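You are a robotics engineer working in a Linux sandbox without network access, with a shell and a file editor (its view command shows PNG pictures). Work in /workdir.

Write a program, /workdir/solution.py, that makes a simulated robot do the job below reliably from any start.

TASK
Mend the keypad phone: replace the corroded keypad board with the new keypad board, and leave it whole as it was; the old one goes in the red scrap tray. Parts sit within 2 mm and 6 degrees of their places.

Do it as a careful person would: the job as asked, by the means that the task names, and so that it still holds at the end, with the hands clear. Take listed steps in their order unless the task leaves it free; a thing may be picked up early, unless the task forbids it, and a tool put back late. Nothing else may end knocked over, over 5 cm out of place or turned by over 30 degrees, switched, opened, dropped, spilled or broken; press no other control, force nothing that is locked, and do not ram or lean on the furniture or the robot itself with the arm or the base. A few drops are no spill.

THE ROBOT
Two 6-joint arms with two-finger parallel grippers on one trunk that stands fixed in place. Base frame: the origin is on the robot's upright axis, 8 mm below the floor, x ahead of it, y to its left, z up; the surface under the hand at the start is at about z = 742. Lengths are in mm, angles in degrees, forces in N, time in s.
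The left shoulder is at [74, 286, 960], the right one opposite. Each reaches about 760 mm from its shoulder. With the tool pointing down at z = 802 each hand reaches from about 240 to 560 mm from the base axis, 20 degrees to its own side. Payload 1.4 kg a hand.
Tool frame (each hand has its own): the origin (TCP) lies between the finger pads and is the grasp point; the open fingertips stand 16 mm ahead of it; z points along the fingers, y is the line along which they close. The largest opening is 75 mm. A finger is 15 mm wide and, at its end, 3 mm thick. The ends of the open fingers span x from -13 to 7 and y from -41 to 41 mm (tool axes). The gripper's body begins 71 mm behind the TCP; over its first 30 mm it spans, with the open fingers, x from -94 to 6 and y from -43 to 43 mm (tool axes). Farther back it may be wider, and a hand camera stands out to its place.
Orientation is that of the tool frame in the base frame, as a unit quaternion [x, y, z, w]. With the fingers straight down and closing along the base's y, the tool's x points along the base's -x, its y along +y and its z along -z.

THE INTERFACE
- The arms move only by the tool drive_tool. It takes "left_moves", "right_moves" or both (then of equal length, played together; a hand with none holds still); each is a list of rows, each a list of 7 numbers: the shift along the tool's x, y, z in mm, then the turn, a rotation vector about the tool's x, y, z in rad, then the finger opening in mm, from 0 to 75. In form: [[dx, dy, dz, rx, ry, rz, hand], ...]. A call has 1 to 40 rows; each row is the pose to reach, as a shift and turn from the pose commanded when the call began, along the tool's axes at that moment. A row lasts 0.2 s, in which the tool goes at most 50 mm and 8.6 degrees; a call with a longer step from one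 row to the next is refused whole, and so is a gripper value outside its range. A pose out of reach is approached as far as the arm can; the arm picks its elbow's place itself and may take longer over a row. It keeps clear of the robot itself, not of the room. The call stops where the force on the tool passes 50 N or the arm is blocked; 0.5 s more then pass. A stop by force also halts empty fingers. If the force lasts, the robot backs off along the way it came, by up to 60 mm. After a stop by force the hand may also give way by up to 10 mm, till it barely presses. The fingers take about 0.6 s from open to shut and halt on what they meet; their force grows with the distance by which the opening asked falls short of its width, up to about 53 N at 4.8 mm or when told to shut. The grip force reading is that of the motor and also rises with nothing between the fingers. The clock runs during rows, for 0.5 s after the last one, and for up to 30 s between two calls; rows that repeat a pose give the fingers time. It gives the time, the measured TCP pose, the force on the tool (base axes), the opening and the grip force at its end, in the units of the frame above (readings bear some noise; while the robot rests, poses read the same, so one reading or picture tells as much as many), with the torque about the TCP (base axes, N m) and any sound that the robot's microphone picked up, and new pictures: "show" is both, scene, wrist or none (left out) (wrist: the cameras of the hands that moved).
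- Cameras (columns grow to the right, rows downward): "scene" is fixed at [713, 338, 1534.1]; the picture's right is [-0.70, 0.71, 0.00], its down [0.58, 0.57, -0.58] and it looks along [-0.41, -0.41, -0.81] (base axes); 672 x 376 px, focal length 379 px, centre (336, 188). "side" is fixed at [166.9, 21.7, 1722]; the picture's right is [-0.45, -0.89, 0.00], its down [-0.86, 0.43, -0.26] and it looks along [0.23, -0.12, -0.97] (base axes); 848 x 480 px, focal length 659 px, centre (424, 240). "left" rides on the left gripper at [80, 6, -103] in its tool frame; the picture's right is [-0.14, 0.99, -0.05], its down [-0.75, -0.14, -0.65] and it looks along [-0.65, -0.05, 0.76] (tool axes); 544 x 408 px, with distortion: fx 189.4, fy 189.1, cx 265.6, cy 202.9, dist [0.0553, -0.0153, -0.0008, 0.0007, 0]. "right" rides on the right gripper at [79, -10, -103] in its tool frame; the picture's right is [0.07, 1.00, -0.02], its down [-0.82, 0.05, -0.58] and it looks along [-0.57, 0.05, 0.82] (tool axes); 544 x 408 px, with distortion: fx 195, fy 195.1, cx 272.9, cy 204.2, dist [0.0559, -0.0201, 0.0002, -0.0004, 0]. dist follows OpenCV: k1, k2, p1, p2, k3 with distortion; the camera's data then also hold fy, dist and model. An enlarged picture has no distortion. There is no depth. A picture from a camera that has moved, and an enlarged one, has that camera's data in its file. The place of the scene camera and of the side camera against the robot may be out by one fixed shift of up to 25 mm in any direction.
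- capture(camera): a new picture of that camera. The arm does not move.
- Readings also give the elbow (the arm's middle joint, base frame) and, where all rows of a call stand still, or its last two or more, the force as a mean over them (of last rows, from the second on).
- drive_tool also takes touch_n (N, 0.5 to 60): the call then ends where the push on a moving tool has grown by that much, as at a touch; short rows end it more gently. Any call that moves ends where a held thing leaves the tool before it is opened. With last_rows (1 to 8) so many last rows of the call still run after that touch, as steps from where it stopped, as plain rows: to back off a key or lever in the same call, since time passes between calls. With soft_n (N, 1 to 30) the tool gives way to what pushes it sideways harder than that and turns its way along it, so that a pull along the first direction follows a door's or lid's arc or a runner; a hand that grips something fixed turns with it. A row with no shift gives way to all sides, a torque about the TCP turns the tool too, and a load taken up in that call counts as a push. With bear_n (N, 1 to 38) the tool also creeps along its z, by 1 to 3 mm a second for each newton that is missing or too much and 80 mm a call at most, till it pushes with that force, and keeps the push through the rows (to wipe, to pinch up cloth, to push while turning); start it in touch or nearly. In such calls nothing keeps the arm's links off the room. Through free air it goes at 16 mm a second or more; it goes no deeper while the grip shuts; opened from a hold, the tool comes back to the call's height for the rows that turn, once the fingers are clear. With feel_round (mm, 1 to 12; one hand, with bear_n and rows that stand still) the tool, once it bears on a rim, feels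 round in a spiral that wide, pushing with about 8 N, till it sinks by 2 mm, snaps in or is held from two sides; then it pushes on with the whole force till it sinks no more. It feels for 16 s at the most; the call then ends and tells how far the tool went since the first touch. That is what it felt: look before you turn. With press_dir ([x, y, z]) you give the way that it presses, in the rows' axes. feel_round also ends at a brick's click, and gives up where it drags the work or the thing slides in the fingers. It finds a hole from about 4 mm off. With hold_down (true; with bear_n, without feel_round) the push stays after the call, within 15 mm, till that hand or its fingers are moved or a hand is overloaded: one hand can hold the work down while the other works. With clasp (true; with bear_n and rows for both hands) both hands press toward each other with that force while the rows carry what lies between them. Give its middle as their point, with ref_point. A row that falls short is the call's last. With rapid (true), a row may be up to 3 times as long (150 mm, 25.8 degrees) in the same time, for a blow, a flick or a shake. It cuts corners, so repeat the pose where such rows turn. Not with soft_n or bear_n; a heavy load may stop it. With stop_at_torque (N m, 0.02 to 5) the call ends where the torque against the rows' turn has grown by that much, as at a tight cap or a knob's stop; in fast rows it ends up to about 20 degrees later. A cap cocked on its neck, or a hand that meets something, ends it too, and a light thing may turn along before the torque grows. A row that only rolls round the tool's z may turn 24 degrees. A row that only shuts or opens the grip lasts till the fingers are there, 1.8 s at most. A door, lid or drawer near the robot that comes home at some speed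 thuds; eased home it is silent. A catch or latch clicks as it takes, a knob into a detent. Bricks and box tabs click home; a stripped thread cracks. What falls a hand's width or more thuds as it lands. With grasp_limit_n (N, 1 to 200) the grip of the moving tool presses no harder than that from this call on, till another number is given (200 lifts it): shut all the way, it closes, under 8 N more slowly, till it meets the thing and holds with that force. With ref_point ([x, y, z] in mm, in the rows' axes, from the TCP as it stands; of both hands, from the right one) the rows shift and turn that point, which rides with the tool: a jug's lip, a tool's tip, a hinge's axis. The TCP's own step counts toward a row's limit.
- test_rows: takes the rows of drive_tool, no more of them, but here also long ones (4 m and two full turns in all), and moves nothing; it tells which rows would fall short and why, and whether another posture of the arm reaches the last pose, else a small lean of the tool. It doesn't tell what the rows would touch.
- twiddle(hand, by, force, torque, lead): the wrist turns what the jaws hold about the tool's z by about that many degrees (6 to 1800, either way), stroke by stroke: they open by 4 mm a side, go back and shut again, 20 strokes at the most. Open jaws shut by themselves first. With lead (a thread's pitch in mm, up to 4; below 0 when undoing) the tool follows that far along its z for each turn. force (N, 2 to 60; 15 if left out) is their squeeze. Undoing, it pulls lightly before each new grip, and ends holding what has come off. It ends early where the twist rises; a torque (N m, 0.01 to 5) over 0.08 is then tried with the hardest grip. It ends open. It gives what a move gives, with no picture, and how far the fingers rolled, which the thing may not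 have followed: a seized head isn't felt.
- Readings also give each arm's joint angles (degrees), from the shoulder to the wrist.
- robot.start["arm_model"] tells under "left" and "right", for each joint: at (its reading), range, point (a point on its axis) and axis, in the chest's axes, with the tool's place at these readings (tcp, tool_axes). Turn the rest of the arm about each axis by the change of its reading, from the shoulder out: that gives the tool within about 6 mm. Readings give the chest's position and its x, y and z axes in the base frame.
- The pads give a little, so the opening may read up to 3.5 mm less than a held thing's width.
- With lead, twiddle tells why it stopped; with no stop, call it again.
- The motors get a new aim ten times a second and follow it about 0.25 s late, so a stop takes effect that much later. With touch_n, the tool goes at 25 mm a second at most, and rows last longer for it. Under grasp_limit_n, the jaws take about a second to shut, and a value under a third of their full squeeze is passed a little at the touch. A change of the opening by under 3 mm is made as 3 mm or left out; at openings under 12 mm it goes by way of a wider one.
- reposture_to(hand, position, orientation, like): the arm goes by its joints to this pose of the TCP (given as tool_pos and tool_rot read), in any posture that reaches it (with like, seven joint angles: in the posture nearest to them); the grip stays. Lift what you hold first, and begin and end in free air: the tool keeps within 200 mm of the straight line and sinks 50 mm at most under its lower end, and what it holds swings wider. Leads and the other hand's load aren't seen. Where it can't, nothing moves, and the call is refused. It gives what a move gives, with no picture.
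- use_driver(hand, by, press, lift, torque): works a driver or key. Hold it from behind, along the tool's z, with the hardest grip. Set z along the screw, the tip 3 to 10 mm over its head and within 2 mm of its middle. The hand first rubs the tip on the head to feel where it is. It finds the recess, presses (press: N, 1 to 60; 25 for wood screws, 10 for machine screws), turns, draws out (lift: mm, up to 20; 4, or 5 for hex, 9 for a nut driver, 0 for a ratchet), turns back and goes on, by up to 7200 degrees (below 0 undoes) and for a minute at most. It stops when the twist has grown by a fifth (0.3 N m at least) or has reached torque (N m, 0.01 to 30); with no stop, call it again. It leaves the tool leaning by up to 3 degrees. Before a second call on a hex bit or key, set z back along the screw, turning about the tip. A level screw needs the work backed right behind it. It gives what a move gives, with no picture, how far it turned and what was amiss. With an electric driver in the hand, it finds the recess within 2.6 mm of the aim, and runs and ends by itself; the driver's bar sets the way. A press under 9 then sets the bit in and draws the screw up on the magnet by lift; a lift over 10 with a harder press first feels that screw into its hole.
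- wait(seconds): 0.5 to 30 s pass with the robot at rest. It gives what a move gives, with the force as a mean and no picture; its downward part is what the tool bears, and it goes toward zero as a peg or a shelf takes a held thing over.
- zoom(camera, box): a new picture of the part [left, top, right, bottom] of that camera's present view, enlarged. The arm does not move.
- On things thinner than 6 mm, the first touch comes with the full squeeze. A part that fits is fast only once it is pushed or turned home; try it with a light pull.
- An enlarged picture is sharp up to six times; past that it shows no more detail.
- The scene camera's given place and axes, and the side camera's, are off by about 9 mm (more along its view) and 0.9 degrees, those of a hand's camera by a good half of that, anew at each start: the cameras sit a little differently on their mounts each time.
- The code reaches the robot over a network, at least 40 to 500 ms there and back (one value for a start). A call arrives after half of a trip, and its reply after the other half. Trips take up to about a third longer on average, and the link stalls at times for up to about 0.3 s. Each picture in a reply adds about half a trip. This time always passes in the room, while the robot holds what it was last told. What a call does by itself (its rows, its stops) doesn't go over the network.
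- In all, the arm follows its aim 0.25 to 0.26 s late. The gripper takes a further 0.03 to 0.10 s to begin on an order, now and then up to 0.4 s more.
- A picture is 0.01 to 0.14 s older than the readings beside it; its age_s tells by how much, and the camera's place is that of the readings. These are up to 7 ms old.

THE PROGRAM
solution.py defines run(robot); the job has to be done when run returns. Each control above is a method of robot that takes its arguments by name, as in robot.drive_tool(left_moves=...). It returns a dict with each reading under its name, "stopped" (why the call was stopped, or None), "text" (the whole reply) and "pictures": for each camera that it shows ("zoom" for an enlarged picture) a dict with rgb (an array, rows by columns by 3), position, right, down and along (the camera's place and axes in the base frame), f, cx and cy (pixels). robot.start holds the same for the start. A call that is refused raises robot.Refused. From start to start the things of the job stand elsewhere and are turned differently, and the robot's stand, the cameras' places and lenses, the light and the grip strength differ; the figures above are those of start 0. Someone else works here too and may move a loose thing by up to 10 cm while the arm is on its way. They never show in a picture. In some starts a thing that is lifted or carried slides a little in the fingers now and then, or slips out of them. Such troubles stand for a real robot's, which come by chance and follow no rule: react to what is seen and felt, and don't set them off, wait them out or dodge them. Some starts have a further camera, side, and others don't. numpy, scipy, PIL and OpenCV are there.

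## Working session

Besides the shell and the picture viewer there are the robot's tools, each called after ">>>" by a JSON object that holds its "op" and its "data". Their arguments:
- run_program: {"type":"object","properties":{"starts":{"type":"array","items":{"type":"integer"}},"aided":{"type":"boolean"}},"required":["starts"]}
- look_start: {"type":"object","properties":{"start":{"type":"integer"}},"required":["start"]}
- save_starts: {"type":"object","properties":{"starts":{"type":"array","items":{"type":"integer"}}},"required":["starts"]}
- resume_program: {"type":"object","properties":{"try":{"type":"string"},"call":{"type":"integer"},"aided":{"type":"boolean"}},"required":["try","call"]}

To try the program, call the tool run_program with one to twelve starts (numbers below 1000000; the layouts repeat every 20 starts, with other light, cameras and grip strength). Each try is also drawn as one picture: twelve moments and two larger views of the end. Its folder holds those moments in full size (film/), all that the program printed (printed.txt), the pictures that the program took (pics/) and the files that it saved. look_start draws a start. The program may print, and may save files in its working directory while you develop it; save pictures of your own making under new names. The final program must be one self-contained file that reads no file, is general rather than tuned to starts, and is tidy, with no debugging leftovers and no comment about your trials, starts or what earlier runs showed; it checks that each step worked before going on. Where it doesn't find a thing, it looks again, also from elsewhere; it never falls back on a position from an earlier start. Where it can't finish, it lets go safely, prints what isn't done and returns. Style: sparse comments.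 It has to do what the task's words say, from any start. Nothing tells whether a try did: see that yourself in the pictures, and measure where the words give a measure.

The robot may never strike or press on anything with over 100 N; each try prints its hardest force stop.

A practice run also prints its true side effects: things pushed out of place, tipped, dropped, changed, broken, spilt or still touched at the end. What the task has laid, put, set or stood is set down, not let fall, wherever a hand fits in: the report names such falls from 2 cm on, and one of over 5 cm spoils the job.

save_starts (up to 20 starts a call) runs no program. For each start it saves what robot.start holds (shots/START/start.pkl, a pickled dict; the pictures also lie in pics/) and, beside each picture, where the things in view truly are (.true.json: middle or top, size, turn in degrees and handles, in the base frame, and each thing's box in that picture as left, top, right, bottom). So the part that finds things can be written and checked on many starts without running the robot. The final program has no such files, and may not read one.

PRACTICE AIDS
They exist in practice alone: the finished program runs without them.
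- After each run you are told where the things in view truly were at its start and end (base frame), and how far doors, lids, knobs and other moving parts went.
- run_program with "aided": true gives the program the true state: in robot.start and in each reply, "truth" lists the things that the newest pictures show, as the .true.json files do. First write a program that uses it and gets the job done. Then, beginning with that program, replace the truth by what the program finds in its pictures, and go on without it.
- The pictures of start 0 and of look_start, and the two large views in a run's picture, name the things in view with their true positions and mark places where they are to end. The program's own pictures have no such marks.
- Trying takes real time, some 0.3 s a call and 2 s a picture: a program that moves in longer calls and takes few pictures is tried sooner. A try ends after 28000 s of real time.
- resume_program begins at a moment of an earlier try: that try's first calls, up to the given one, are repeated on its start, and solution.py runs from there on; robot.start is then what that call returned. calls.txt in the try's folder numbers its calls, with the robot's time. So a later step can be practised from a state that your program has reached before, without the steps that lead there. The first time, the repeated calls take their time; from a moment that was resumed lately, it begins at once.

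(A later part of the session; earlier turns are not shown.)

```bash
cd /workdir && cat src/f_job.py
```

```text
# ---------------------------------------------------------------- the repair

# Ways for both hands to be at the phone with 1 to 2 cm between them: the lean of the hand that
# pulls the cover, then the direction, lean and roll of the hand that holds the phone down.
STANCES = ((0, 60, 55, 100), (0, 62, 48, 121), (-6, 68, 44, 128), (-12, 68, 40, 121), (10, 60, 58, 100), (10, 62, 52, 114),
           (-12, 74, 42, 135), (-12, 83, 44, 142), (20, 56, 60, 98), (-12, 88, 44, 149))
HOLD_DOWN = np.array([2.5, 0, -14])  # N


class Repair(Bench):

    # -------- planning

    def serves(self, part, place, hand, lean, flip):
        tools = [as_lying(place) @ grasp_pose(part.tip + z, lean, flip) for z in (40, -5)]
        in_view = (tools[0] @ hand.eye)[0, 3] > SHELF[0]
        return in_view and (lean >= 30 or self.clear_of_leaflet(tools[1])) and all(map(hand.reaches, tools))

    def grasps(self, part, place):
        options = product(LEANS, self.nearer_first(place), (0, 180))
        return [(hand, lean, flip) for lean, hand, flip in options if self.serves(part, place, hand, lean, flip)]

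    def route(self, part, goals):
        """A grasp, and either a goal or a spot from which the part can be taken anew, turned or by the other hand."""
        takes = self.grasps(part, part.pose)
        for grasp, goal in product(takes, goals):
            if self.serves(part, goal, *grasp):
                return grasp, goal, True
        gives = [grasp for goal in goals for grasp in self.grasps(part, goal)]
        between = flat(*(part.pose[:2, 3] + goals[0][:2, 3]) / 2)
        for n in (2, 8):
            for spot in self.spots(part, between, (0, 180, 90, -90, 60, -120, 120, -60) if takes and gives else ()):
                grasp = next((g for g in takes[:n] if self.serves(part, spot, *g)), None)
                if grasp and any(all(self.serves(part, spot @ flat(yaw=yaw), *g) for yaw in (-6, 6)) for g in gives[:n]):
                    return grasp, spot, False
        raise Trouble(f"no way is found to carry the {part.name}")

    # -------- taking

    def hover(self, hand, part, tool):
        """Brings the tool to a pose that is given in the part's axes."""
        for _ in range(4):
            self.travel(hand, as_lying(part.pose) @ tool, settle=True)
            if not self.look(hand, part):
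                raise Trouble(f"the {part.name} isn't where it was")
            target = as_lying(part.pose) @ tool
            if apart(hand.tool, target) < 3 and abs(gap(hand.tool, target)[5]) < 3:
                break

    def straddle(self, hand, part, grasp):
        """Brings the open fingers down on both sides of the part, closer to it where room is short."""
        def target(above=0.0):
            return as_lying(part.pose) @ raised(grasp, above)

        if part in self.frame.riders:
            on_table = not self.frame.covers(part.pose[:3, 3])
        else:
            on_table = part is not self.cover and not self.is_seated(part)
        sink = (part.misses + max(part.tip + 1.3, 0)) * on_table
        for play in (20, 6) if tilt_of(part.pose) < 6 and not self.obstacle(part) else (6,):
            hand.opening = min(75, part.size[1] + 20)
            self.hover(hand, part, raised(grasp, part.size[2] - part.tip + 22))
            hand.opening = min(hand.opening, part.size[1] * self.scale + play)
            halt = 6 if play > 6 else part.size[2] - part.tip + 4
            hand.go(target(halt), step=8, settle=True)
            if not self.look(hand, part) or apart(hand.tool, target(halt)) > 6:
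                raise Trouble(f"the {part.name} isn't where it was")
            for _ in range(3):
                hand.go(target(halt), target(-sink), step=8, settle=True, shake=play == 6, touching=on_table)
                short, halt = hand.tool[2, 3] - target()[2, 3], 0
                if on_table or abs(short) < 0.8:
                    break
            if part.tip + short < part.size[2] + (2 if play == 6 else -0.7):
                return
            hand.go(target(short + 15), step=8)
        raise Trouble(f"the fingers don't get down beside the {part.name}")

    def obstacle(self, part):
        """What has to be slid away before the fingers have room: the part itself, a neighbour, or None."""
        body, fingers = (apply(part.pose, part.outline(margin)) for margin in ((0, 0), (12 - part.hi[0], 12)))
        near = [thing for thing in self.besides(part) if thing.covers(fingers)]
        if part in self.frame.riders and self.frame.covers(part.pose[:3, 3]):
            return None
        if near and tilt_of(part.pose) < 6 and not any(thing.covers(body, -7) for thing in self.besides(part)):
            return part
        if near and part.misses > 1 and not self.is_seated(part) and not self.rest.covers(part.pose[:3, 3], -30):
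            return next((thing for thing in near if thing in self.parts and not (thing.lost or self.is_seated(thing))), part)
        return None

    def ways_out(self, part):
        """Shifts along the table that free a part, the best first. From the tray's rim the way leads into the tray."""
        def crowding(shift):
            return sum(thing.covers(room + shift * k) for thing in self.besides(part) for k in (0.5, 1)) + 0.3 * np.linalg.norm(shift)

        if self.tray.covers(part.pose[:3, 3]):
            return [(self.tray.pose - part.pose)[:3, 3] * (0.7, 0.7, 0)]
        room = apply(part.pose, part.outline((4, 24)))
        return sorted(grid(range(-55, 56, 10), range(-55, 56, 10), [0]), key=crowding)

    def slide(self, part):
        """Draws a part along with the fingertips on its top, or in the cover's window."""
        for shift, (hand, lean, flip) in product(self.ways_out(part), self.grasps(part, part.pose)[:8]):
            stroke = pose(shift + 12 * shift / np.linalg.norm(shift))  # the soft arm trails its command
            if self.serves(part, stroke @ part.pose, hand, lean, flip):
                break
        else:
            raise Trouble(f"no way is found to free the {part.name}")
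        x, z = {self.cover: (-19, 2), self.frame: (0, 10)}.get(part, (0, 0))
        touch = flat(x) @ grasp_pose(part.size[2] + z, lean, flip)
        hand.opening = 75
        self.hover(hand, part, grasp_pose(42, lean, flip))
        hand.fingers(20)
        pressed = as_lying(part.pose) @ raised(touch, -7)
        hand.go(pressed, stroke @ pressed, step=3, touching=True)
        part.pose, part.lost = hand.tool @ inv(touch), True
        hand.go(hand.tool, raised(hand.tool, 25), step=8, settle=True)
        self.look(hand, part)

    def fits_grip(self, hand, part, play):
        squash = 6 if part is self.keypad else 0
        return -play - squash <= hand.width + 0.5 - part.size[1] * self.scale <= play

    def pinch(self, hand, part):
        hand.fingers(0, grasp_limit_n=part.squeeze)
        if not self.fits_grip(hand, part, 2):
            raise Trouble(f"the grip on the {part.name} is {hand.width:.1f} mm wide")
        hand.held, hand.grip = part, inv(hand.tool) @ part.pose

    def pick(self, part, hand, lean, flip):
        off_display = flat(3 if part is self.earpiece else 0)
        try:
            self.straddle(hand, part, off_display @ grasp_pose(part.tip, lean, flip))
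            self.pinch(hand, part)
        except Trouble:
            part.misses += 1
            raise
        part.misses = 0
        self.lift(hand)

    def lift(self, hand):
        """Raises what the hand holds until it is seen at carrying height."""
        part = hand.held
        part.pose = hand.tool @ hand.grip
        inside = self.seat(part)[2, 3] + part.entry - part.pose[2, 3]
        if inside > 0 and apart(part.pose, self.seat(part)) < 10:
            hand.go(raised(hand.tool, inside), step=1.5, shake=True, touching=True)
        for _ in range(3):
            hand.go(raised(hand.tool, max(0, self.carry_height(part) - (hand.tool @ hand.grip)[2, 3])), step=8, settle=True)
            self.look(hand, anchoring=False)
            if part.pose[2, 3] > self.carry_height(part) - 3:
                return
        raise Trouble(f"the {part.name} doesn't rise")

    # -------- putting

    def release(self, hand):
        part, hand.held = hand.held, None
        if part:
            part.pose = hand.tool @ hand.grip
        hand.fingers(hand.width + 12)
        start = hand.tool
        hand.go(raised(start, max(self.table + 70 - start[2, 3], 10)), step=10, settle=True)
        if part and not self.look(hand, part):
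            raise Trouble(f"the {part.name} isn't seen where it was put")

    def set_down(self, hand, goal):
        """Lowers what the hand holds until the arm is borne up, and lets go."""
        target = goal @ inv(hand.grip)
        for depth in (2, 6, 10, 14, 18, 22):
            short = hand.go(raised(target, -depth), step=5, settle=True, touching=True)
            if short > 2.5:
                break
        if not 2.5 < short < 16:
            raise Trouble(f"the {hand.held.name} doesn't come to rest at the height expected")
        hand.go(raised(target, short - depth - 1), touching=True, settle=True)
        self.release(hand)

    def put_on_table(self, hand, goal):
        if hand.held is self.frame:
            goal = goal @ pose(turn=(0, 2.5, 0))  # the earpiece's end lands first, since a jolt can unseat it
        self.travel(hand, raised(goal, 18) @ inv(hand.grip), settle=True)
        self.look(hand)
        self.set_down(hand, goal)

    def aside(self, part, side=0, turns=(0,)):
        """Free spots for a part, first those on the robot's side of the lane along which things are carried."""
        near = self.holder.pose @ flat(-95, self.local(part.pose)[1] + 5 * side)
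        near[0, 3] = max(near[0, 3], SHELF[0] + 112)
        return self.spots(part, near, yaw_of(inv(self.holder.pose) @ part.pose) + np.array(turns))

    def put_aside(self, hand, _=None):
        part = hand.held
        part.pose = hand.tool @ hand.grip
        for reserve, turns in ((18, (0,)), (3, (0, 45, -45, 90, -90))):
            for spot in self.aside(part, hand.side, turns):
                tools = (flat(x, 0, z) @ spot @ inv(hand.grip) for x in (-reserve, reserve) for z in (-8, 40))
                if all(map(hand.reaches, tools)) and self.grasps(part, spot):
                    self.put_on_table(hand, spot)
                    return
        raise Trouble(f"there is no room for the {part.name} on the table")

    def tray_places(self):
        return [raised(self.tray.pose, 3.5) @ flat(yaw=flip) for flip in (0, 180)]

    def put_in_tray(self, hand, goal):
        part = hand.held
        for _ in range(4):
            self.travel(hand, flat(-30, 0, 38) @ goal @ inv(hand.grip), settle=True)
            if not self.look(hand, self.tray) and not self.spot(hand, self.tray):
                raise Trouble("the tray isn't where it was")
            goal = min(self.tray_places(), key=lambda T: abs(wrap(yaw_of(T) - yaw_of(part.pose))))
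            if part.off(goal)[0] < 45:
                hand.go(raised(goal, 32) @ inv(hand.grip), step=10, settle=True)
                self.set_down(hand, goal)
                return
        raise Trouble("the hand doesn't get over the tray")

    def put_in_phone(self, hand, goal, entry=None):
        part = hand.held
        entry = entry or part.entry
        self.travel(hand, raised(goal, entry + 4) @ inv(hand.grip), settle=True)
        for _ in range(4):
            self.look(hand)
            for _ in range(5):
                hand.go(raised(goal, entry - 2) @ inv(hand.grip), settle=True)
                self.look(hand)
                if part.off(goal)[0] < 0.8:
                    break
            aim = raised(goal, -1)
            for _ in range(5 if part is self.earpiece else 1):  # nothing guides the earpiece in
                hand.go(aim @ inv(hand.grip), step=1.2, shake=True, touching=True)
                self.look(hand)
                if self.is_seated(part):
                    self.release(hand)
                    return
                aim = flat(*0.8 * (goal - part.pose)[:2, 3]) @ aim
            hand.go(raised(goal, entry + 2) @ inv(hand.grip), step=2, shake=True)
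        raise Trouble(f"the {part.name} doesn't go into its place")

    # -------- the cover's snap fit

    def stance(self):
        for reserve, (lean, direction, slant, roll), hand in product((15, 4, -8, -25), STANCES, self.nearer_first(self.holder.pose)):
            helper = self.other(hand)
            grasp = flat(40 * self.scale) @ grasp_pose(self.cover.tip, lean)
            thumb = (self.holder.pose @ flat(-28, 0, 25, -direction * helper.side) @ pose(turn=(0, -slant, 0))
                     @ flat(yaw=roll * helper.side) @ DOWN @ flat(z=-FINGERTIP[2]))
            if (all(hand.reaches(raised(self.seat(self.cover) @ grasp, z)) for z in (0, 35)) and helper.reaches(self.over(helper, thumb))
                    and helper.reaches(thumb) and helper.reaches(flat(-reserve) @ thumb, HOLD_DOWN)):
                return hand, grasp, thumb
        hand, lean, _ = self.route(self.cover, [self.cover.pose])[0]
        return hand, grasp_pose(self.cover.tip, lean), None

    def over(self, helper, thumb):
        return pose(self.holder.pose[:3, :3] @ (-4, 22 * helper.side, 26)) @ thumb

    @contextmanager
    def held_down(self, helper, thumb):
        """The other hand keeps the phone in its holder, through the cover's keypad window."""
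        beside = self.holder.pose @ flat(-10, 170 * helper.side) @ grasp_pose(115, 10)
        over = self.over(helper, thumb)
        helper.opening = 0
        try:
            helper.go(beside, over, settle=True)
            self.anchor(helper, self.picture(helper, [(self.holder, self.holder.pose)], 10))
            helper.go(raised(thumb, 8), step=10, settle=True)
            if apart(helper.tool, thumb) > 6:
                raise Trouble("the other hand doesn't get over the phone")
            helper.go(raised(thumb, -1), step=4, touching=True)
            helper.bear(HOLD_DOWN * next((k for k in (1, 0.8, 0.6, 0.4) if helper.reaches(helper.tool, HOLD_DOWN * k)), 0.2))
            yield
        finally:
            with suppress(Trouble):
                helper.bear(0)
            helper.go(raised(helper.tool, 10), over, beside)
            helper.opening = 75
            self.park(helper)

    def keys_came_along(self, hand):
        lift = self.cover.pose[2, 3] - self.seat(self.cover)[2, 3]
        guess = raised(self.cover.pose @ inv(self.seat(self.cover)) @ self.seat(self.keypad), -lift / 2)
        T, quality = fit(self.last_picture, np.array(call_keys_shape()), scaled(inv(hand.camera) @ guess, 1 / self.scale), 6,
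                         slack=(10, 10, 20, 0.5, 0.5, 3))
        return quality > 0.3 and (hand.camera @ scaled(T, self.scale))[2, 3] > guess[2, 3]

    def pull_cover(self):
        """Rocks the cover off the back shell, which may sit looser in the holder than the cover does on it."""
        hand, grasp, thumb = self.stance()
        self.straddle(hand, self.cover, grasp)
        hand.fingers(self.cover.size[1] + 8)
        with nullcontext() if thumb is None else self.held_down(self.other(hand), thumb):
            self.pinch(hand, self.cover)
            seat, grasp = self.cover.pose, inv(hand.grip)
            for pull in range(6, 70, 4):
                hand.go(*(seat @ pose((0, 0, pull), (roll, 0, 0)) @ grasp for roll in (2.5, 2.5, -2.5, -2.5, 0)), step=6, touching=True)
                if (hand.tool @ hand.grip)[2, 3] > seat[2, 3] + 3:
                    break
            hand.go(raised(seat, 6) @ grasp, step=4, touching=True)
        for _ in range(2):
            hand.go(raised(seat, 10) @ inv(hand.grip), step=2, shake=True, touching=True)
            self.look(hand)
            if self.cover.pose[2, 3] > seat[2, 3] + 6:
                break
        else:
            hand.go(hand.tool, settle=True, touching=True)
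            self.release(hand)
            raise Trouble("the cover doesn't come loose")
        if self.keys_came_along(hand):
            self.put_in_phone(hand, self.seat(self.cover), 9)
            self.press_cover()
            raise Trouble("the phone came out with its cover")
        self.lift(hand)
        return hand

    def press_cover(self):
        """Presses on the cover's rim until it sits as low as it does when snapped home."""
        hand = self.nearer_first(self.holder.pose)[0]
        seat = self.seat(self.cover)
        top = seat @ flat(4) @ grasp_pose(self.cover.size[2] * self.scale, self.upright(hand) or 0)
        for force in (16, 26, 36, 42, 42):
            hand.opening = 40 * self.scale
            self.travel(hand, raised(top, 8), settle=True)
            self.look(hand, self.cover)
            hand.go(raised(top, 3), settle=True)
            hand.go(raised(top, -2), step=3, settle=True, touching=True)
            hand.bear((0, 0, -force))
            hand.bear(0)
            hand.go(raised(top, 12), step=6, settle=True)
            hand.fingers(75)
            if self.look(hand, self.cover) and self.is_seated(self.cover) and gap(seat, self.cover.pose)[2] < 0.55:
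                return
        raise Trouble("the cover doesn't snap home")

    # -------- the steps

    def is_seated(self, part):
        sideways, height = part.off(self.seat(part))
        square = abs(gap(self.seat(part), part.pose)[5]) < 4
        play = {self.earpiece: 1.2, self.keypad: 2.8, self.display: 2.8}.get(part, 2.2)
        return square and sideways < play and height < (4 if part is self.cover else 2.7)

    def is_aside(self, part):
        return tilt_of(part.pose) < 4 and not any(thing.covers(apply(part.pose, part.outline()), 5) for thing in self.besides(part))

    def is_scrapped(self, part):
        outline = apply(inv(self.tray.pose) @ part.pose, corners(part.lo, part.hi))
        return np.all(np.abs(outline[:, :2]) < self.tray.hi[:2] + 3) and tilt_of(part.pose) < 9 and outline[:, 2].mean() < 17

    def move(self, part, done, goals, put):
        obstacle = None
        while True:
            for thing in (part, self.tray):
                if thing.lost:
                    self.search(thing)
            if done(part):
                return
            self.moves_left -= 1
            if self.moves_left < 0:
                raise Trouble(f"the {part.name} doesn't get to its place")
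            obstacle = None if obstacle else self.obstacle(part)  # a grasp is tried after each slide
            if obstacle:
                self.slide(obstacle)
                part.misses, part.lost = 0, True
            elif part is self.cover and self.is_seated(part):
                self.put_aside(self.pull_cover())
            else:
                grasp, goal, direct = self.route(part, goals())
                self.pick(part, *grasp)
                (put if direct else self.put_on_table)(grasp[0], goal)

    def take_off(self, part):
        self.move(part, self.is_aside, lambda: list(islice(self.aside(part), 20)) or [part.pose], self.put_aside)

    def scrap(self, part):
        self.tray.lost = True
        self.move(part, self.is_scrapped, self.tray_places, self.put_in_tray)

    def install(self, part):
        self.move(part, self.is_seated, lambda: [self.seat(part)], self.put_in_phone)

    def check_riders(self):
        """The keypad, the display and the earpiece lie loose on the frame."""
        for _ in range(3):
            hand, lean, _ = self.route(self.frame, [self.frame.pose])[0]
            hand.opening = 75
            self.hover(hand, self.frame, grasp_pose(35, lean))
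            for rider in self.frame.riders:
                if rider.pose is None or self.is_seated(rider):
                    rider.pose = self.seat(rider)
                    self.look(hand, rider)
            astray = [rider for rider in self.frame.riders if rider.lost or not self.is_seated(rider)]
            if not astray:
                break
            for rider in astray:
                if rider is self.earpiece and not rider.lost:
                    self.take_off(rider)  # on the table it lies level for a new grip
                self.install(rider)

    def empty_hands(self):
        """Sets down whatever is still held."""
        for hand in self.hands:
            hand.note(self.robot.wait(seconds=0.5))
            part = hand.held
            if hand.load.any():
                hand.bear(0)
            if part and not self.fits_grip(hand, part, 4):
                part.pose, part.lost, hand.held = hand.tool @ hand.grip, True, None
            elif part:
                with suppress(Trouble):
                    self.put_aside(hand)
            if hand.held:
                with suppress(Trouble):
                    hand.go(raised(hand.tool, self.table - (hand.tool @ hand.grip)[2, 3]), step=4, touching=True)
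            if hand.opening == 0:
                with suppress(Trouble):
                    self.release(hand)

    def attempt(self, step, *parts):
        self.moves_left = 14
        for tries_left in reversed(range(9)):
            try:
                return step(*parts)
            except (Trouble, self.robot.Refused, np.linalg.LinAlgError) as trouble:
                print(f"Snag: {trouble}.")
                self.empty_hands()
                if not tries_left or self.moves_left < 0:
                    raise Trouble from trouble

    def mend(self):
        steps = [("finding the things", self.survey),
                 ("taking the cover off", self.take_off, self.cover),
                 ("taking the frame out", self.take_off, self.frame),
                 ("putting the corroded board in the tray", self.scrap, self.old),
                 ("fitting the new board", self.install, self.new),
                 ("putting the frame back", self.install, self.frame),
                 ("having the small parts in their places", self.check_riders),
                 ("putting the cover back", self.install, self.cover),
                 ("pressing the cover home", self.press_cover)]
        try:
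            while steps:
                self.attempt(*steps[0][1:])
                steps.pop(0)
            print("The phone is mended and the corroded board is in the scrap tray.")
        except Trouble:
            print("Not done: " + ", ".join(step[0] for step in steps) + ".")
        for hand in self.hands:
            with suppress(Trouble):
                self.park(hand)


def run(robot):
    Repair(robot).mend()
```

```bash
cd /workdir && sed -n 120,220p runs/063_start11/printed.txt; echo ------; head -70 runs/062_start11/printed.txt; cat dev.py; cat mont.py
```

```text
   v032 l front cover r 14 q 0.38 [ -2.2   6.9 -22.4  -6.1   2.3   1.2] (347.5,147.9,763.0 y-171.2 t6.5)
  holder (355.6,149.1,752.9 y7.5 t0.0) [ 0.  -0.2 -0.2 -0.2  0.6 -0. ] [-0.  0. -0. -0. -0.  0.]
    go l (356.6,149.2,823.9 y7.5 t0.0) err [-0.4  0.4 -0.9] [-0.1  0.2 -0.2] short -0.9 F [ 0.6 -1.  -0.2] se e104
   v033 l front cover r 4 q 0.16 [ 1.3 -3.6 -0.1 -1.  -0.2  0.1] (357.4,145.6,759.4 y7.5 t1.0)
   v033 l front cover r 25 q 0.95 [ 9.1 -3.5 -0.1 -0.6 -0.3  0.1] (365.1,146.7,759.5 y7.5 t0.7)
   v034 l phone holder r 4 q 0.82 [ 0.1 -0.1 -0.1  0.1 -0.   0. ] (355.7,149.0,752.8 y7.5 t0.1)
    go l (356.6,149.2,808.9 y7.5 t0.0) err [-0.7  0.8  0.3] [ 0.  -0.   0.2] short 0.3 F [ 0.1  0.  -0.5] se e103
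    go l (356.6,149.2,761.9 y7.5 t0.0) err [ 4.8 -3.   7.9] [ 0.6 -0.8  0.1] short 8.0 F [ 0.9 -0.1  3.3] seto e105
   v035 l phone holder r 4 q 0.99 [ 0.1  0.4  0.5  0.1 -0.1 -0. ] (355.7,149.4,753.4 y7.4 t0.1)
   v035 l phone holder r 4 q 0.99 [ 0.  -0.  -0.1  0.   0.  -0. ] (355.7,149.1,752.9 y7.5 t0.0)
  scale left 1.0136 lean 0
    go l (356.6,149.2,823.9 y7.5 t0.0) err [-2.5  0.5 -4.6] [-0.3  0.6  0.1] short -4.7 F [-0.5  0.1 -1.7]  e102
  holder (361.5,147.6,742.6 y9.7 t0.0) [ 0.   0.7  1.  -2.   0.7  2.2] [-0. -0. -0. -0. -0. -0.]
    go l (250.0,400.0,924.6 y0.0 t0.0) err [-0.9 -2.1 -3.1] [-0.1  0.7 -0.4] short -3.1 F [ 0.  -0.8 -1.3]  e119
    go r (364.0,16.1,921.1 y9.7 t5.0) err [-0.1  0.1  2.8] [-0.7 -0.5 -0.1] short 2.8 F [-2.7 -3.7 -0.7]  e56
  eye right True [ 78.7  -8.5 -93.3]
> spot right front cover t 205
   v037 r front cover r 14 q 0.28 [ 1.9  6.3 -5.6  2.4 -2.4 -1.4] (379.0,204.7,735.0 y12.2 t3.4)
   v037 r front cover r 14 q 0.39 [ 8.7 -5.  -4.  -0.6  3.2 -2.1] (368.9,201.0,736.6 y-168.4 t3.3)
    go r (376.6,-52.7,920.6 y9.7 t0.0) err [ 1.4  0.9 -4.7] [0.6 0.  0.5] short -4.7 F [2.1 1.5 0.5]  e64
  eye right True [ 78.7  -8.4 -93.3]
> spot right front cover t 211
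   v039 r front cover r 14 q 0.37 [-15.6 -14.5  16.8   4.   -0.9  -0.3] (371.0,183.1,757.4 y13.7 t4.1)
   v039 r front cover r 14 q 0.20 [ -8.8 -16.1  -9.5   3.5   1.9  -1.7] (387.2,218.7,731.0 y-167.6 t4.0)
    go r (308.5,97.9,921.5 y9.7 t10.0) err [-1.1  1.   5.9] [-0.9  0.  -0.3] short 5.9 F [-1.4 -3.5 -1.3]  e46
  eye right True [ 78.7  -8.5 -93.3]
> spot right front cover t 218
   v041 r front cover r 14 q 0.47 [-18.   -6.4  23.    9.8  -2.6   0. ] (362.9,178.1,763.5 y11.8 t10.1)
   v041 r front cover r 4 q 0.49 [-0.2  0.   0.2  0.2 -0.1 -0. ] (362.7,178.1,763.7 y11.8 t10.3)
   v041 r front cover r 14 q 0.68 [ 9.8  5.6 18.2 -3.8 -1.4  0.8] (370.7,180.6,758.7 y-167.1 t4.1)
   v041 r front cover r 4 q 0.68 [ 0.1  0.   0.2 -0.1 -0.1  0.1] (370.6,180.6,758.9 y-167.1 t4.3)
   v042 r front cover r 14 q 0.09 [-0.7 -3.7 -3.4  1.7  0.4 10.1] (387.5,552.1,737.1 y66.4 t1.7)
   v042 r front cover r 14 q 0.06 [ 0.7  3.8 -6.7 -1.7  1.3  9.9] (387.6,552.0,733.8 y-113.8 t2.2)
  holder (213.8,79.5,648.0 y-64.9 t0.0) [ 32.8   8.9  16.  -24.3   0.9 -37.7] [  5.1  -1.6  24.3 -15.9  -7.1 -91.5]
> search new board t 218
Snag: a move was refused: row 29 steps farther than a row can; nothing moved.
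> empty_hands t 218
Snag: a move was refused: row 18 steps farther than a row can; nothing moved.
> empty_hands t 226
Snag: a move was refused: row 18 steps farther than a row can; nothing moved.
> empty_hands t 230
Snag: a move was refused: row 18 steps farther than a row can; nothing moved.
> empty_hands t 233
Snag: a move was refused: row 18 steps farther than a row can; nothing moved.
> empty_hands t 237
Snag: a move was refused: row 18 steps farther than a row can; nothing moved.
> empty_hands t 240
Snag: a move was refused: row 18 steps farther than a row can; nothing moved.
> empty_hands t 244
CRASH Tb (most recent call last):
  File "solution.py", line 548, in send
    reply = self.robot.drive_tool(**{self.name + "_moves": rows}, **options)
           ~~~~~~~~~~~~^^
Refused: row 18 steps farther than a row can; nothing moved

The above exception was the direct cause of the following exception:

Tb (most recent call last):
  File "solution.py", line 1414, in attempt
    return step(*parts)
  File "solution.py", line 977, in survey
    self.park(hand)
    ~~~~~~~~~^^^^^^
  File "solution.py", line 693, in park
    self.travel(hand, flat(250, 400 * hand.side, self.table + 190) @ DOWN, alone=False)
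    ~~~~~~~~~~~^^^^^^^^^^^^^^^^^^^^^^^^^^^^^^^^^^^^^^^^^^^^^^^^^^^^^^^^^^^^^^^^^^^^^^^^
  File "solution.py", line 708, in travel
    hand.go(*way, target, step=18 if hand.held else 30, settle=settle)
    ~~~~~~~^^^^^^^^^^^^^^^^^^^^^^^^^^^^^^^^^^^^^^^^^^^^^^^^^^^^^^^^^^^
  File "solution.py", line 1472, in g
    r=f(self,*a,**k)
  File "solution.py", line 591, in go
    self.send([off_shelf(self.chain.forward(q + SHAKE * a)[0]) for q, a in zip(joints, signs * swing)])
    ~~~~~~~~~^^^^^^^^^^^^^^^^^^^^^^^^^^^^^^^^^^^^^^^^^^^^^^^^^^^^^^^^^^^^^^^^^^^^^^^^^^^^^^^^^^^^^^^^^^
  File "solution.py", line 550, in send
    raise Trouble(f"a move was refused: {refusal}") from refusal
<run_path>.Trouble: a move was refused: row 18 steps farther than a row can; nothing moved

The above exception was the direct cause of the following exception:

Tb (most recent call last):
  File "solution.py", line 1501, in run
    try: _run(robot)
         ~~~~^^^^^^^
  File "solution.py", line 1444, in run
    Repair(robot).mend()
    ~~~~~~~~~~~~~~~~~~^^
  File "solution.py", line 1522, in _mend
    s.attempt(s.survey); s.attempt(s.take_off,s.cover); s.attempt(s.check_riders); r=s.earpiece
    ~~~~~~~~~^^^^^^^^^^
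  File "solution.py", line 1419, in attempt
    raise Trouble from trouble
<run_path>.Trouble

END t 247 cpu 11
================================================================================================================================================================================================================================================================================================================================================================================================================================================================================================================================================================================================================================================================================================================================================================================================================================================================================================================================================================================================================================================================================================================================================================================================================================================================================================================================================================================================================================================================================================================================================================================================================================================================================================================================================================================================================================================================================================================================================================================================================================================================================================================================================================================================================================================================================================================================================================================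================================================================================================================
------
    go l (250.0,400.0,930.0 y0.0 t0.0) err [-0.1 -0.3  0.8] [-0.2  0.5  0. ] short 0.8 F [2.2 0.  0.4]  e118
    go r (250.0,-400.0,930.0 y0.0 t0.0) err [-4.3  2.  -0.2] [0.2 0.8 0.2] short -0.2 F [-1.7  0.5 -0.5]  e119
> search front cover t 7
    go l (271.0,480.0,956.0 y0.0 t0.0) err [-2.9  0.6 -0.7] [-0.6 -0.1 -0.3] short -0.7 F [-1.1 -2.2 -0.5]  e101
> spot left front cover False t 12
   v001 l front cover r 14 q 0.96 [-3.8 10.4  8.9 -0.1  0.6 -0.8] (327.5,148.4,754.9 y7.3 t0.6)
   v001 l front cover r 4 q 0.96 [-0.   0.1  0.1  0.   0.  -0. ] (327.4,148.5,755.0 y7.3 t0.6)
   v001 l front cover r 14 q 0.47 [ 3.7 -9.8  8.3  0.4 -0.5 -0.7] (327.7,147.8,754.3 y-172.6 t0.6)
   v001 l front cover r 4 q 0.46 [ 0.  -0.1  0.1 -0.  -0.  -0.1] (327.7,147.9,754.4 y-172.6 t0.6)
    go l (292.0,275.0,926.0 y7.3 t0.0) err [ 1.6 -0.2  3.7] [ 0.4 -0.4  0.1] short 3.7 F [0.  0.3 1.4]  e113
  eye left True [  81.     4.4 -109.2]
> spot left front cover t 18
   v003 l front cover r 14 q 0.97 [-8.   9.2 15.8 -0.3  0.5 -0.2] (346.5,143.1,761.8 y7.3 t0.6)
   v003 l front cover r 4 q 0.97 [-0.   0.   0.1  0.   0.  -0. ] (346.5,143.1,761.8 y7.2 t0.6)
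   v003 l front cover r 14 q 0.43 [ 7.9 -9.  15.5  0.9 -0.6 -0.2] (346.7,142.9,761.5 y-172.8 t1.1)
  holder (349.3,144.8,756.0 y7.2 t0.0) [-0.  -0.1 -0.1 -0.1  0.3 -0. ] [-0.  0. -0.  0.  0. -0.]
    go l (350.3,144.9,827.0 y7.2 t0.0) err [-1.9  0.6 -0.4] [-0.2  0.4  0.3] short -0.3 F [-1.   0.4 -0.7] se e104
   v004 l front cover r 4 q 0.21 [-1.9 -0.5 -1.2 -0.4  0.1  0.2] (347.5,144.1,761.3 y7.5 t0.4)
   v004 l front cover r 25 q 0.95 [13.  -0.5 -1.2 -0.8  0.2  0.3] (362.3,145.9,761.3 y7.5 t0.8)
   v005 l phone holder r 4 q 0.80 [ 0.  -0.  -0.2  0.2  0.  -0. ] (349.3,144.8,755.7 y7.2 t0.2)
    go l (350.3,144.9,812.0 y7.2 t0.0) err [-0.5  0.2 -0.5] [0.1 0.2 0.1] short -0.5 F [-0.5  0.6 -0.6] se e103
    go l (350.3,144.9,765.0 y7.2 t0.0) err [ 4.1 -2.8  6.2] [ 0.7 -0.8  0.2] short 6.4 F [ 2.2 -0.7  2.4] seto e105
   v006 l phone holder r 4 q 0.99 [ 0.5 -0.3  0.3  0.  -0.4 -0.1] (349.8,144.5,756.2 y7.1 t0.4)
   v006 l phone holder r 4 q 0.99 [ 1.  -0.  -1.6 -0.  -0.  -0. ] (350.3,144.9,754.4 y7.2 t0.0)
  scale left 1.0129 lean 0
    go l (350.3,144.9,827.0 y7.2 t0.0) err [-2.6  0.3 -6.3] [0.  0.8 0.1] short -6.4 F [ 1.3 -0.2 -0.7]  e102
  holder (362.1,145.8,744.1 y11.1 t0.0) [-0.   0.7  0.7 -1.6  0.6  3.7] [-0. -0. -0. -0. -0.  0.]
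    go l (250.0,400.0,926.1 y0.0 t0.0) err [-2.4 -2.7 -3.9] [-0.3  0.6 -0.4] short -4.0 F [ 0.5 -0.7 -1.5]  e119
    go r (367.7,14.4,922.7 y11.1 t5.0) err [-0.2 -0.7  3.4] [-0.7 -0.1  0. ] short 3.4 F [-3.1 -2.7 -1. ]  e54
  eye right True [ 78.9  -8.7 -93.1]
> spot right front cover t 50
   v008 r front cover r 14 q 0.27 [ 3.   8.1 -7.3  1.9 -2.5 -2.4] (379.1,205.7,734.9 y12.1 t3.1)
   v008 r front cover r 14 q 0.20 [-6.  -6.6 -5.3 -0.2 -0.1 -0.6] (382.3,205.0,736.8 y-166.0 t0.2)
    go r (382.0,-54.1,922.1 y11.1 t0.0) err [ 0.3  1.3 -6.2] [0.4 0.2 0.6] short -6.2 F [2.1 1.8 0.1]  e62
  eye right True [ 78.8  -8.5 -93.3]
> spot right front cover t 57
   v010 r front cover r 14 q 0.24 [-4.3 -0.7  3.1  7.3 -0.   0.7] (377.6,198.4,745.3 y14.7 t7.3)
   v010 r front cover r 14 q 0.39 [ 2.6 10.2 11.9 -5.9  0.9 -0.2] (381.5,189.5,754.0 y-166.2 t6.0)
    go r (310.3,94.8,923.1 y11.1 t10.0) err [-0.4 -0.9  5. ] [-0.9  0.2 -0.3] short 5.0 F [-2.7 -2.5 -0.9]  e47
  eye right True [ 78.8  -8.6 -93.2]
> spot right front cover t 64
   v012 r front cover r 14 q 0.98 [-21.3 -10.5  27.6   2.9  -0.9  -0.4] (359.0,173.7,769.8 y12.4 t3.0)
   v012 r front cover r 4 q 0.98 [-0.1 -0.1  0.2 -0.   0.1  0. ] (358.9,173.6,769.9 y12.5 t3.0)
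   v012 r front cover r 14 q 0.59 [ 8.2  4.6 15.9 -5.6 -0.9  0.2] (370.6,182.4,758.0 y-167.0 t5.6)
   v012 r front cover r 4 q 0.60 [ 0.1  0.   0.2 -0.1 -0.1  0. ] (370.5,182.4,758.2 y-167.0 t5.7)
  holder (365.1,151.9,744.9 y12.2 t0.0) [-1.1  0.6  0.6 -1.5  0.6  3.7] [-1.   1.1  1.2  0.3  1.4 -0.8]
    go r (361.8,151.2,817.3 y12.2 t25.0) err [0.2 1.  2.3] [-0.1  0.2  0.1] short 2.3 F [-0.3 -0.1 -0.1] se e49
   v013 r front cover r 4 q 0.91 [-0.8 -3.1 -2.5  1.3 -0.7 -0.3] (365.0,148.7,749.1 y11.8 t1.5)
   v014 r phone holder r 4 q 0.97 [ 0.2  0.  -0.1  0.3 -0.  -0. ] (365.3,152.0,744.7 y12.2 t0.3)
    go r (361.8,151.2,802.3 y12.2 t25.0) err [-0.6 -0.1 -3.9] [ 0.   0.1 -0.1] short -3.8 F [ 1.1  3.2 -0.7] se e62
    go r (361.8,151.2,755.3 y12.2 t25.0) err [2.1 1.7 6.9] [-0.2 -0.5  0.2] short 6.9 F [0.6 0.6 1.8] seto e64
   v015 r phone holder r 4 q 0.97 [ 1.5  2.8 -0.7 -0.  -0.1 -0.1] (366.0,155.0,744.2 y12.1 t0.1)
   v015 r phone holder r 4 q 0.97 [ 0.  0. -0.  0.  0.  0.] (365.1,151.9,744.9 y12.2 t0.0)
  scale right 1.0066 lean 25
    go r (361.8,151.2,817.3 y12.2 t25.0) err [ -1.4  -4.2 -12.4] [ 0.7  0.8 -0.6] short -12.6 F [-1.1 -1.4 -0.7]  e59
  holder (361.4,143.7,747.8 y11.7 t0.0) [ 0.3  0.2  0.5 -0.9  0.5  4.5] [-0.8  1.   0.3  2.5  1.9 -0.6]
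    go r (367.8,-79.7,925.8 y11.7 t0.0) err [-2.5  0.1 -8.6] [0.7 0.8 0.3] short -8.8 F [-0.1  0.2 -1.5]  e73
> spot right new board t 90
   v016 r new board r 14 q 0.98 [-0.5  0.4  0.7  0.   0.1  0.1] (482.9,-89.2,746.4 y5.0 t0.1)
   v016 r new board r 4 q 0.98 [-0.  0.  0.  0.  0.  0.] (482.9,-89.2,746.4 y5.0 t0.1)
   v016 r new board r 14 q 0.33 [ 0.6 -0.4  0.7 -0.  -0.2  0.1] (482.9,-89.3,746.5 y-175.0 t0.2)
    go r (250.0,-400.0,929.8 y0.0 t0.0) err [-1.6 -0.3 -0.9] [0.3 0.5 0.2] short -1.1 F [-0.5 -0.3 -1.1]  e118
    go l (278.6,351.2,925.8 y11.7 t0.0) err [-2.5  0.4 -0.3] [-0.1  0.   0. ] short -0.3 F [-1.9 -0.3 -0.7]  e116
> spot left scrap tray t 100
   v017 l scrap tray r 14 q 0.50 [-2.   6.2 -6.   0.   0.   0.2] (347.3,158.1,739.8 y11.5 t0.0)
   v017 l scrap tray r 4 q 0.12 [ 0.1 -0.1  0.   0.   0.  -0.1] (347.4,158.0,739.8 y11.5 t0.0)
   v018 l scrap tray r 14 q 0.94 [-1.9  1.8 -6.   0.   0.   0.1] (293.8,457.6,739.8 y12.2 t0.0)
   v018 l scrap tray r 4 q 0.92 [-0.  0.  0.  0.  0.  0.] (293.7,457.6,739.8 y12.3 t0.0)
> take_off front cover t 100
> pull_cover t 100


# ---- development hooks (not in the final program)
import pickle, traceback, time
np.set_printoptions(precision=1, suppress=True, linewidth=170)
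_N=[0]; _CLK=[0]; _FITS=[]
def _p(T): return f"({T[0,3]:.1f},{T[1,3]:.1f},{T[2,3]:.1f} y{yaw_of(T):.1f} t{tilt_of(T):.1f})"
def _draw(pic,shape,T,boxes):
    if not hasattr(pic,'im'): _N[0]+=1; pic.n=_N[0]; pic.im=cv2.resize(pic.rgb[...,::-1],None,fx=1.5,fy=1.5,interpolation=cv2.INTER_CUBIC); pic.fits=[]; pic.best=0.5
    e=Edges(pic,shape,T,boxes)
    if len(e.P):
        e.match(3); r=e.misfit(T)
        for uv,a,w in zip(e.uv,r,e.weight):
            cv2.circle(pic.im,tuple(np.rint(((uv+.5)*1.5-.5)*16).astype(int).tolist()),16,(0,255,0) if abs(a)<1.2 and w>0 else (255,0,255),-1,cv2.LINE_AA,4)
    cv2.imwrite(f'v{pic.n:03d}.jpg',pic.im)
_fit=fit
def fit(pic,shape,T,reach,boxes=lambda T:[],**k):
    R,q=_fit(pic,shape,T,reach,boxes,**k)
    if len(getattr(pic,'fits',()))>8 and q<max(pic.best+.02,.7): return R,q
    _draw(pic,shape,R,boxes)
    pic.fits.append((shape.astype('f'),T,reach,list(boxes(T)),k,R,q))
    pickle.dump(dict(rgb=cv2.imencode('.jpg',pic.rgb,[1,97,cv2.IMWRITE_JPEG_SAMPLING_FACTOR,cv2.IMWRITE_JPEG_SAMPLING_FACTOR_444])[1],f=pic.f,c=pic.c,hidden=cv2.imencode('.png',pic.hidden)[1],fits=pic.fits,pose=pic.pose),open(f'v{pic.n:03d}.pkl','wb'))
    return R,q
def _wrap(cls,name,before=None,after=None):
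    f=getattr(cls,name)
    def g(self,*a,**k):
        if before: before(self,*a,**k)
        r=f(self,*a,**k)
        if after: after(self,r,*a,**k)
        return r
    setattr(cls,name,g)
def _note(self,r,reply):
    _CLK[0]=reply['clock']; self.F=np.array(reply[self.name+'_force']); self.M=np.array(reply[self.name+'_wrist_torque'])
    for k in reply:
        if 'out of reach' in k: print('   !!',round(_CLK[0]),self.name,'SHORT',reply[k])
    if reply.get('heard') or reply.get('stopped'): print('   !!',round(_CLK[0]),self.name,reply.get('heard'),reply.get('stopped'),self.F)
_wrap(Hand,'note',after=_note)
_wrap(Hand,'go',after=lambda s,r,*t,**k: print('    go',s.name[0],_p(t[-1]@DOWN),'err',s.tool[:3,3]-t[-1][:3,3],gap(t[-1],s.tool)[3:],'short %.1f'%r,'F',s.F,''.join(x[:2] for x in k if k[x] is True),'e%d'%np.degrees(s.q[2])))
_wrap(Hand,'fingers',after=lambda s,r,o,**k: print('   fingers',round(o,1),s.width))
_wrap(Hand,'calibrate_eye',after=lambda s,r: print('  eye',s.name,r,s.eye[:3,3]))
_wrap(Bench,'measure',after=lambda s,r,h,pic,t,g,reach,**k: (len(pic.fits)<9 or r[1]>pic.best+.02) and (setattr(pic,'best',max(r[1],pic.best)) or True) and print('   v%03d'%pic.n,h.name[0],t.name,'r',reach,'q %.2f'%r[1],gap(g,r[0]),_p(r[0])))
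def _look(s,r,h,t=None,**k):
    t=t or h.held
    if t and t is not s.tray and apart(t.pose,s.holder.pose)<30: print('     in holder',t.name,gap(s.seat(t),t.pose),np.array(t.off(s.seat(t))))
_wrap(Bench,'look',after=_look)
_wrap(Bench,'touch_plate',after=lambda s,r,h,l: print('  scale',h.name,'%.4f'%s.touches[-1],'lean',l))
_wrap(Bench,'reconcile',after=lambda s,r: print('  holder',_p(s.holder.pose),*[np.degrees(h.offsets) for h in s.hands]))
def _d(a):
    return _p(a) if isinstance(a,np.ndarray) and a.shape==(4,4) else getattr(a,'name',a if isinstance(a,(int,float)) else '')
for _n in 'search spot slide pick put_on_table put_in_tray put_in_phone pull_cover press_cover empty_hands take_off scrap install'.split():
    _wrap(Repair,_n,before=lambda s,*a,_n=_n,**k: print('>',_n,*[_d(x) for x in a],'t',round(_CLK[0])))
_wrap(Hand,'bear',after=lambda s,r,f: print('   bear',s.name,f,s.F))
_wrap(Repair,'stance',after=lambda s,r: print('> stance',r[0].name,_p(r[1]@DOWN),None if r[2] is None else _p(r[2]@DOWN)))
_wrap(Repair,'keys_came_along',after=lambda s,r,h: print('> keys',r,'q %.2f'%s.last_picture.fits[-1][-1],gap(s.seat(s.keypad),h.camera@scaled(s.last_picture.fits[-1][-2],s.scale)),'cover',gap(s.seat(s.cover),s.cover.pose)))
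_run=run
def run(robot):
    try: _run(robot)
    except Exception: print("CRASH",traceback.format_exc().replace("Traceback","Tb"))
    print('END t',round(_CLK[0]),'cpu',round(time.process_time()))
    print('='*2400)
import sys, numpy as np, cv2
def mont(files,cols,out,w=None):
    ims=[cv2.imread(f) if isinstance(f,str) else f for f in files]
    w=w or ims[0].shape[1]
    ims=[cv2.resize(i,(w,int(round(i.shape[0]*w/i.shape[1]))),interpolation=cv2.INTER_AREA if w<i.shape[1] else cv2.INTER_CUBIC) for i in ims]
    h=max(i.shape[0] for i in ims)
    rows=(len(ims)+cols-1)//cols
    M=np.zeros((rows*h,cols*w,3),np.uint8)
    for k,i in enumerate(ims):
        M[k//cols*h:k//cols*h+i.shape[0],k%cols*w:k%cols*w+w]=i
        if isinstance(files[k],str): cv2.putText(M,files[k][-34:],(k%cols*w+3,k//cols*h+12),0,0.4,(0,255,255),1)
    cv2.imwrite(out,M)
if __name__=='__main__':
    mont(sys.argv[4:],int(sys.argv[2]),sys.argv[1],int(sys.argv[3]))
```

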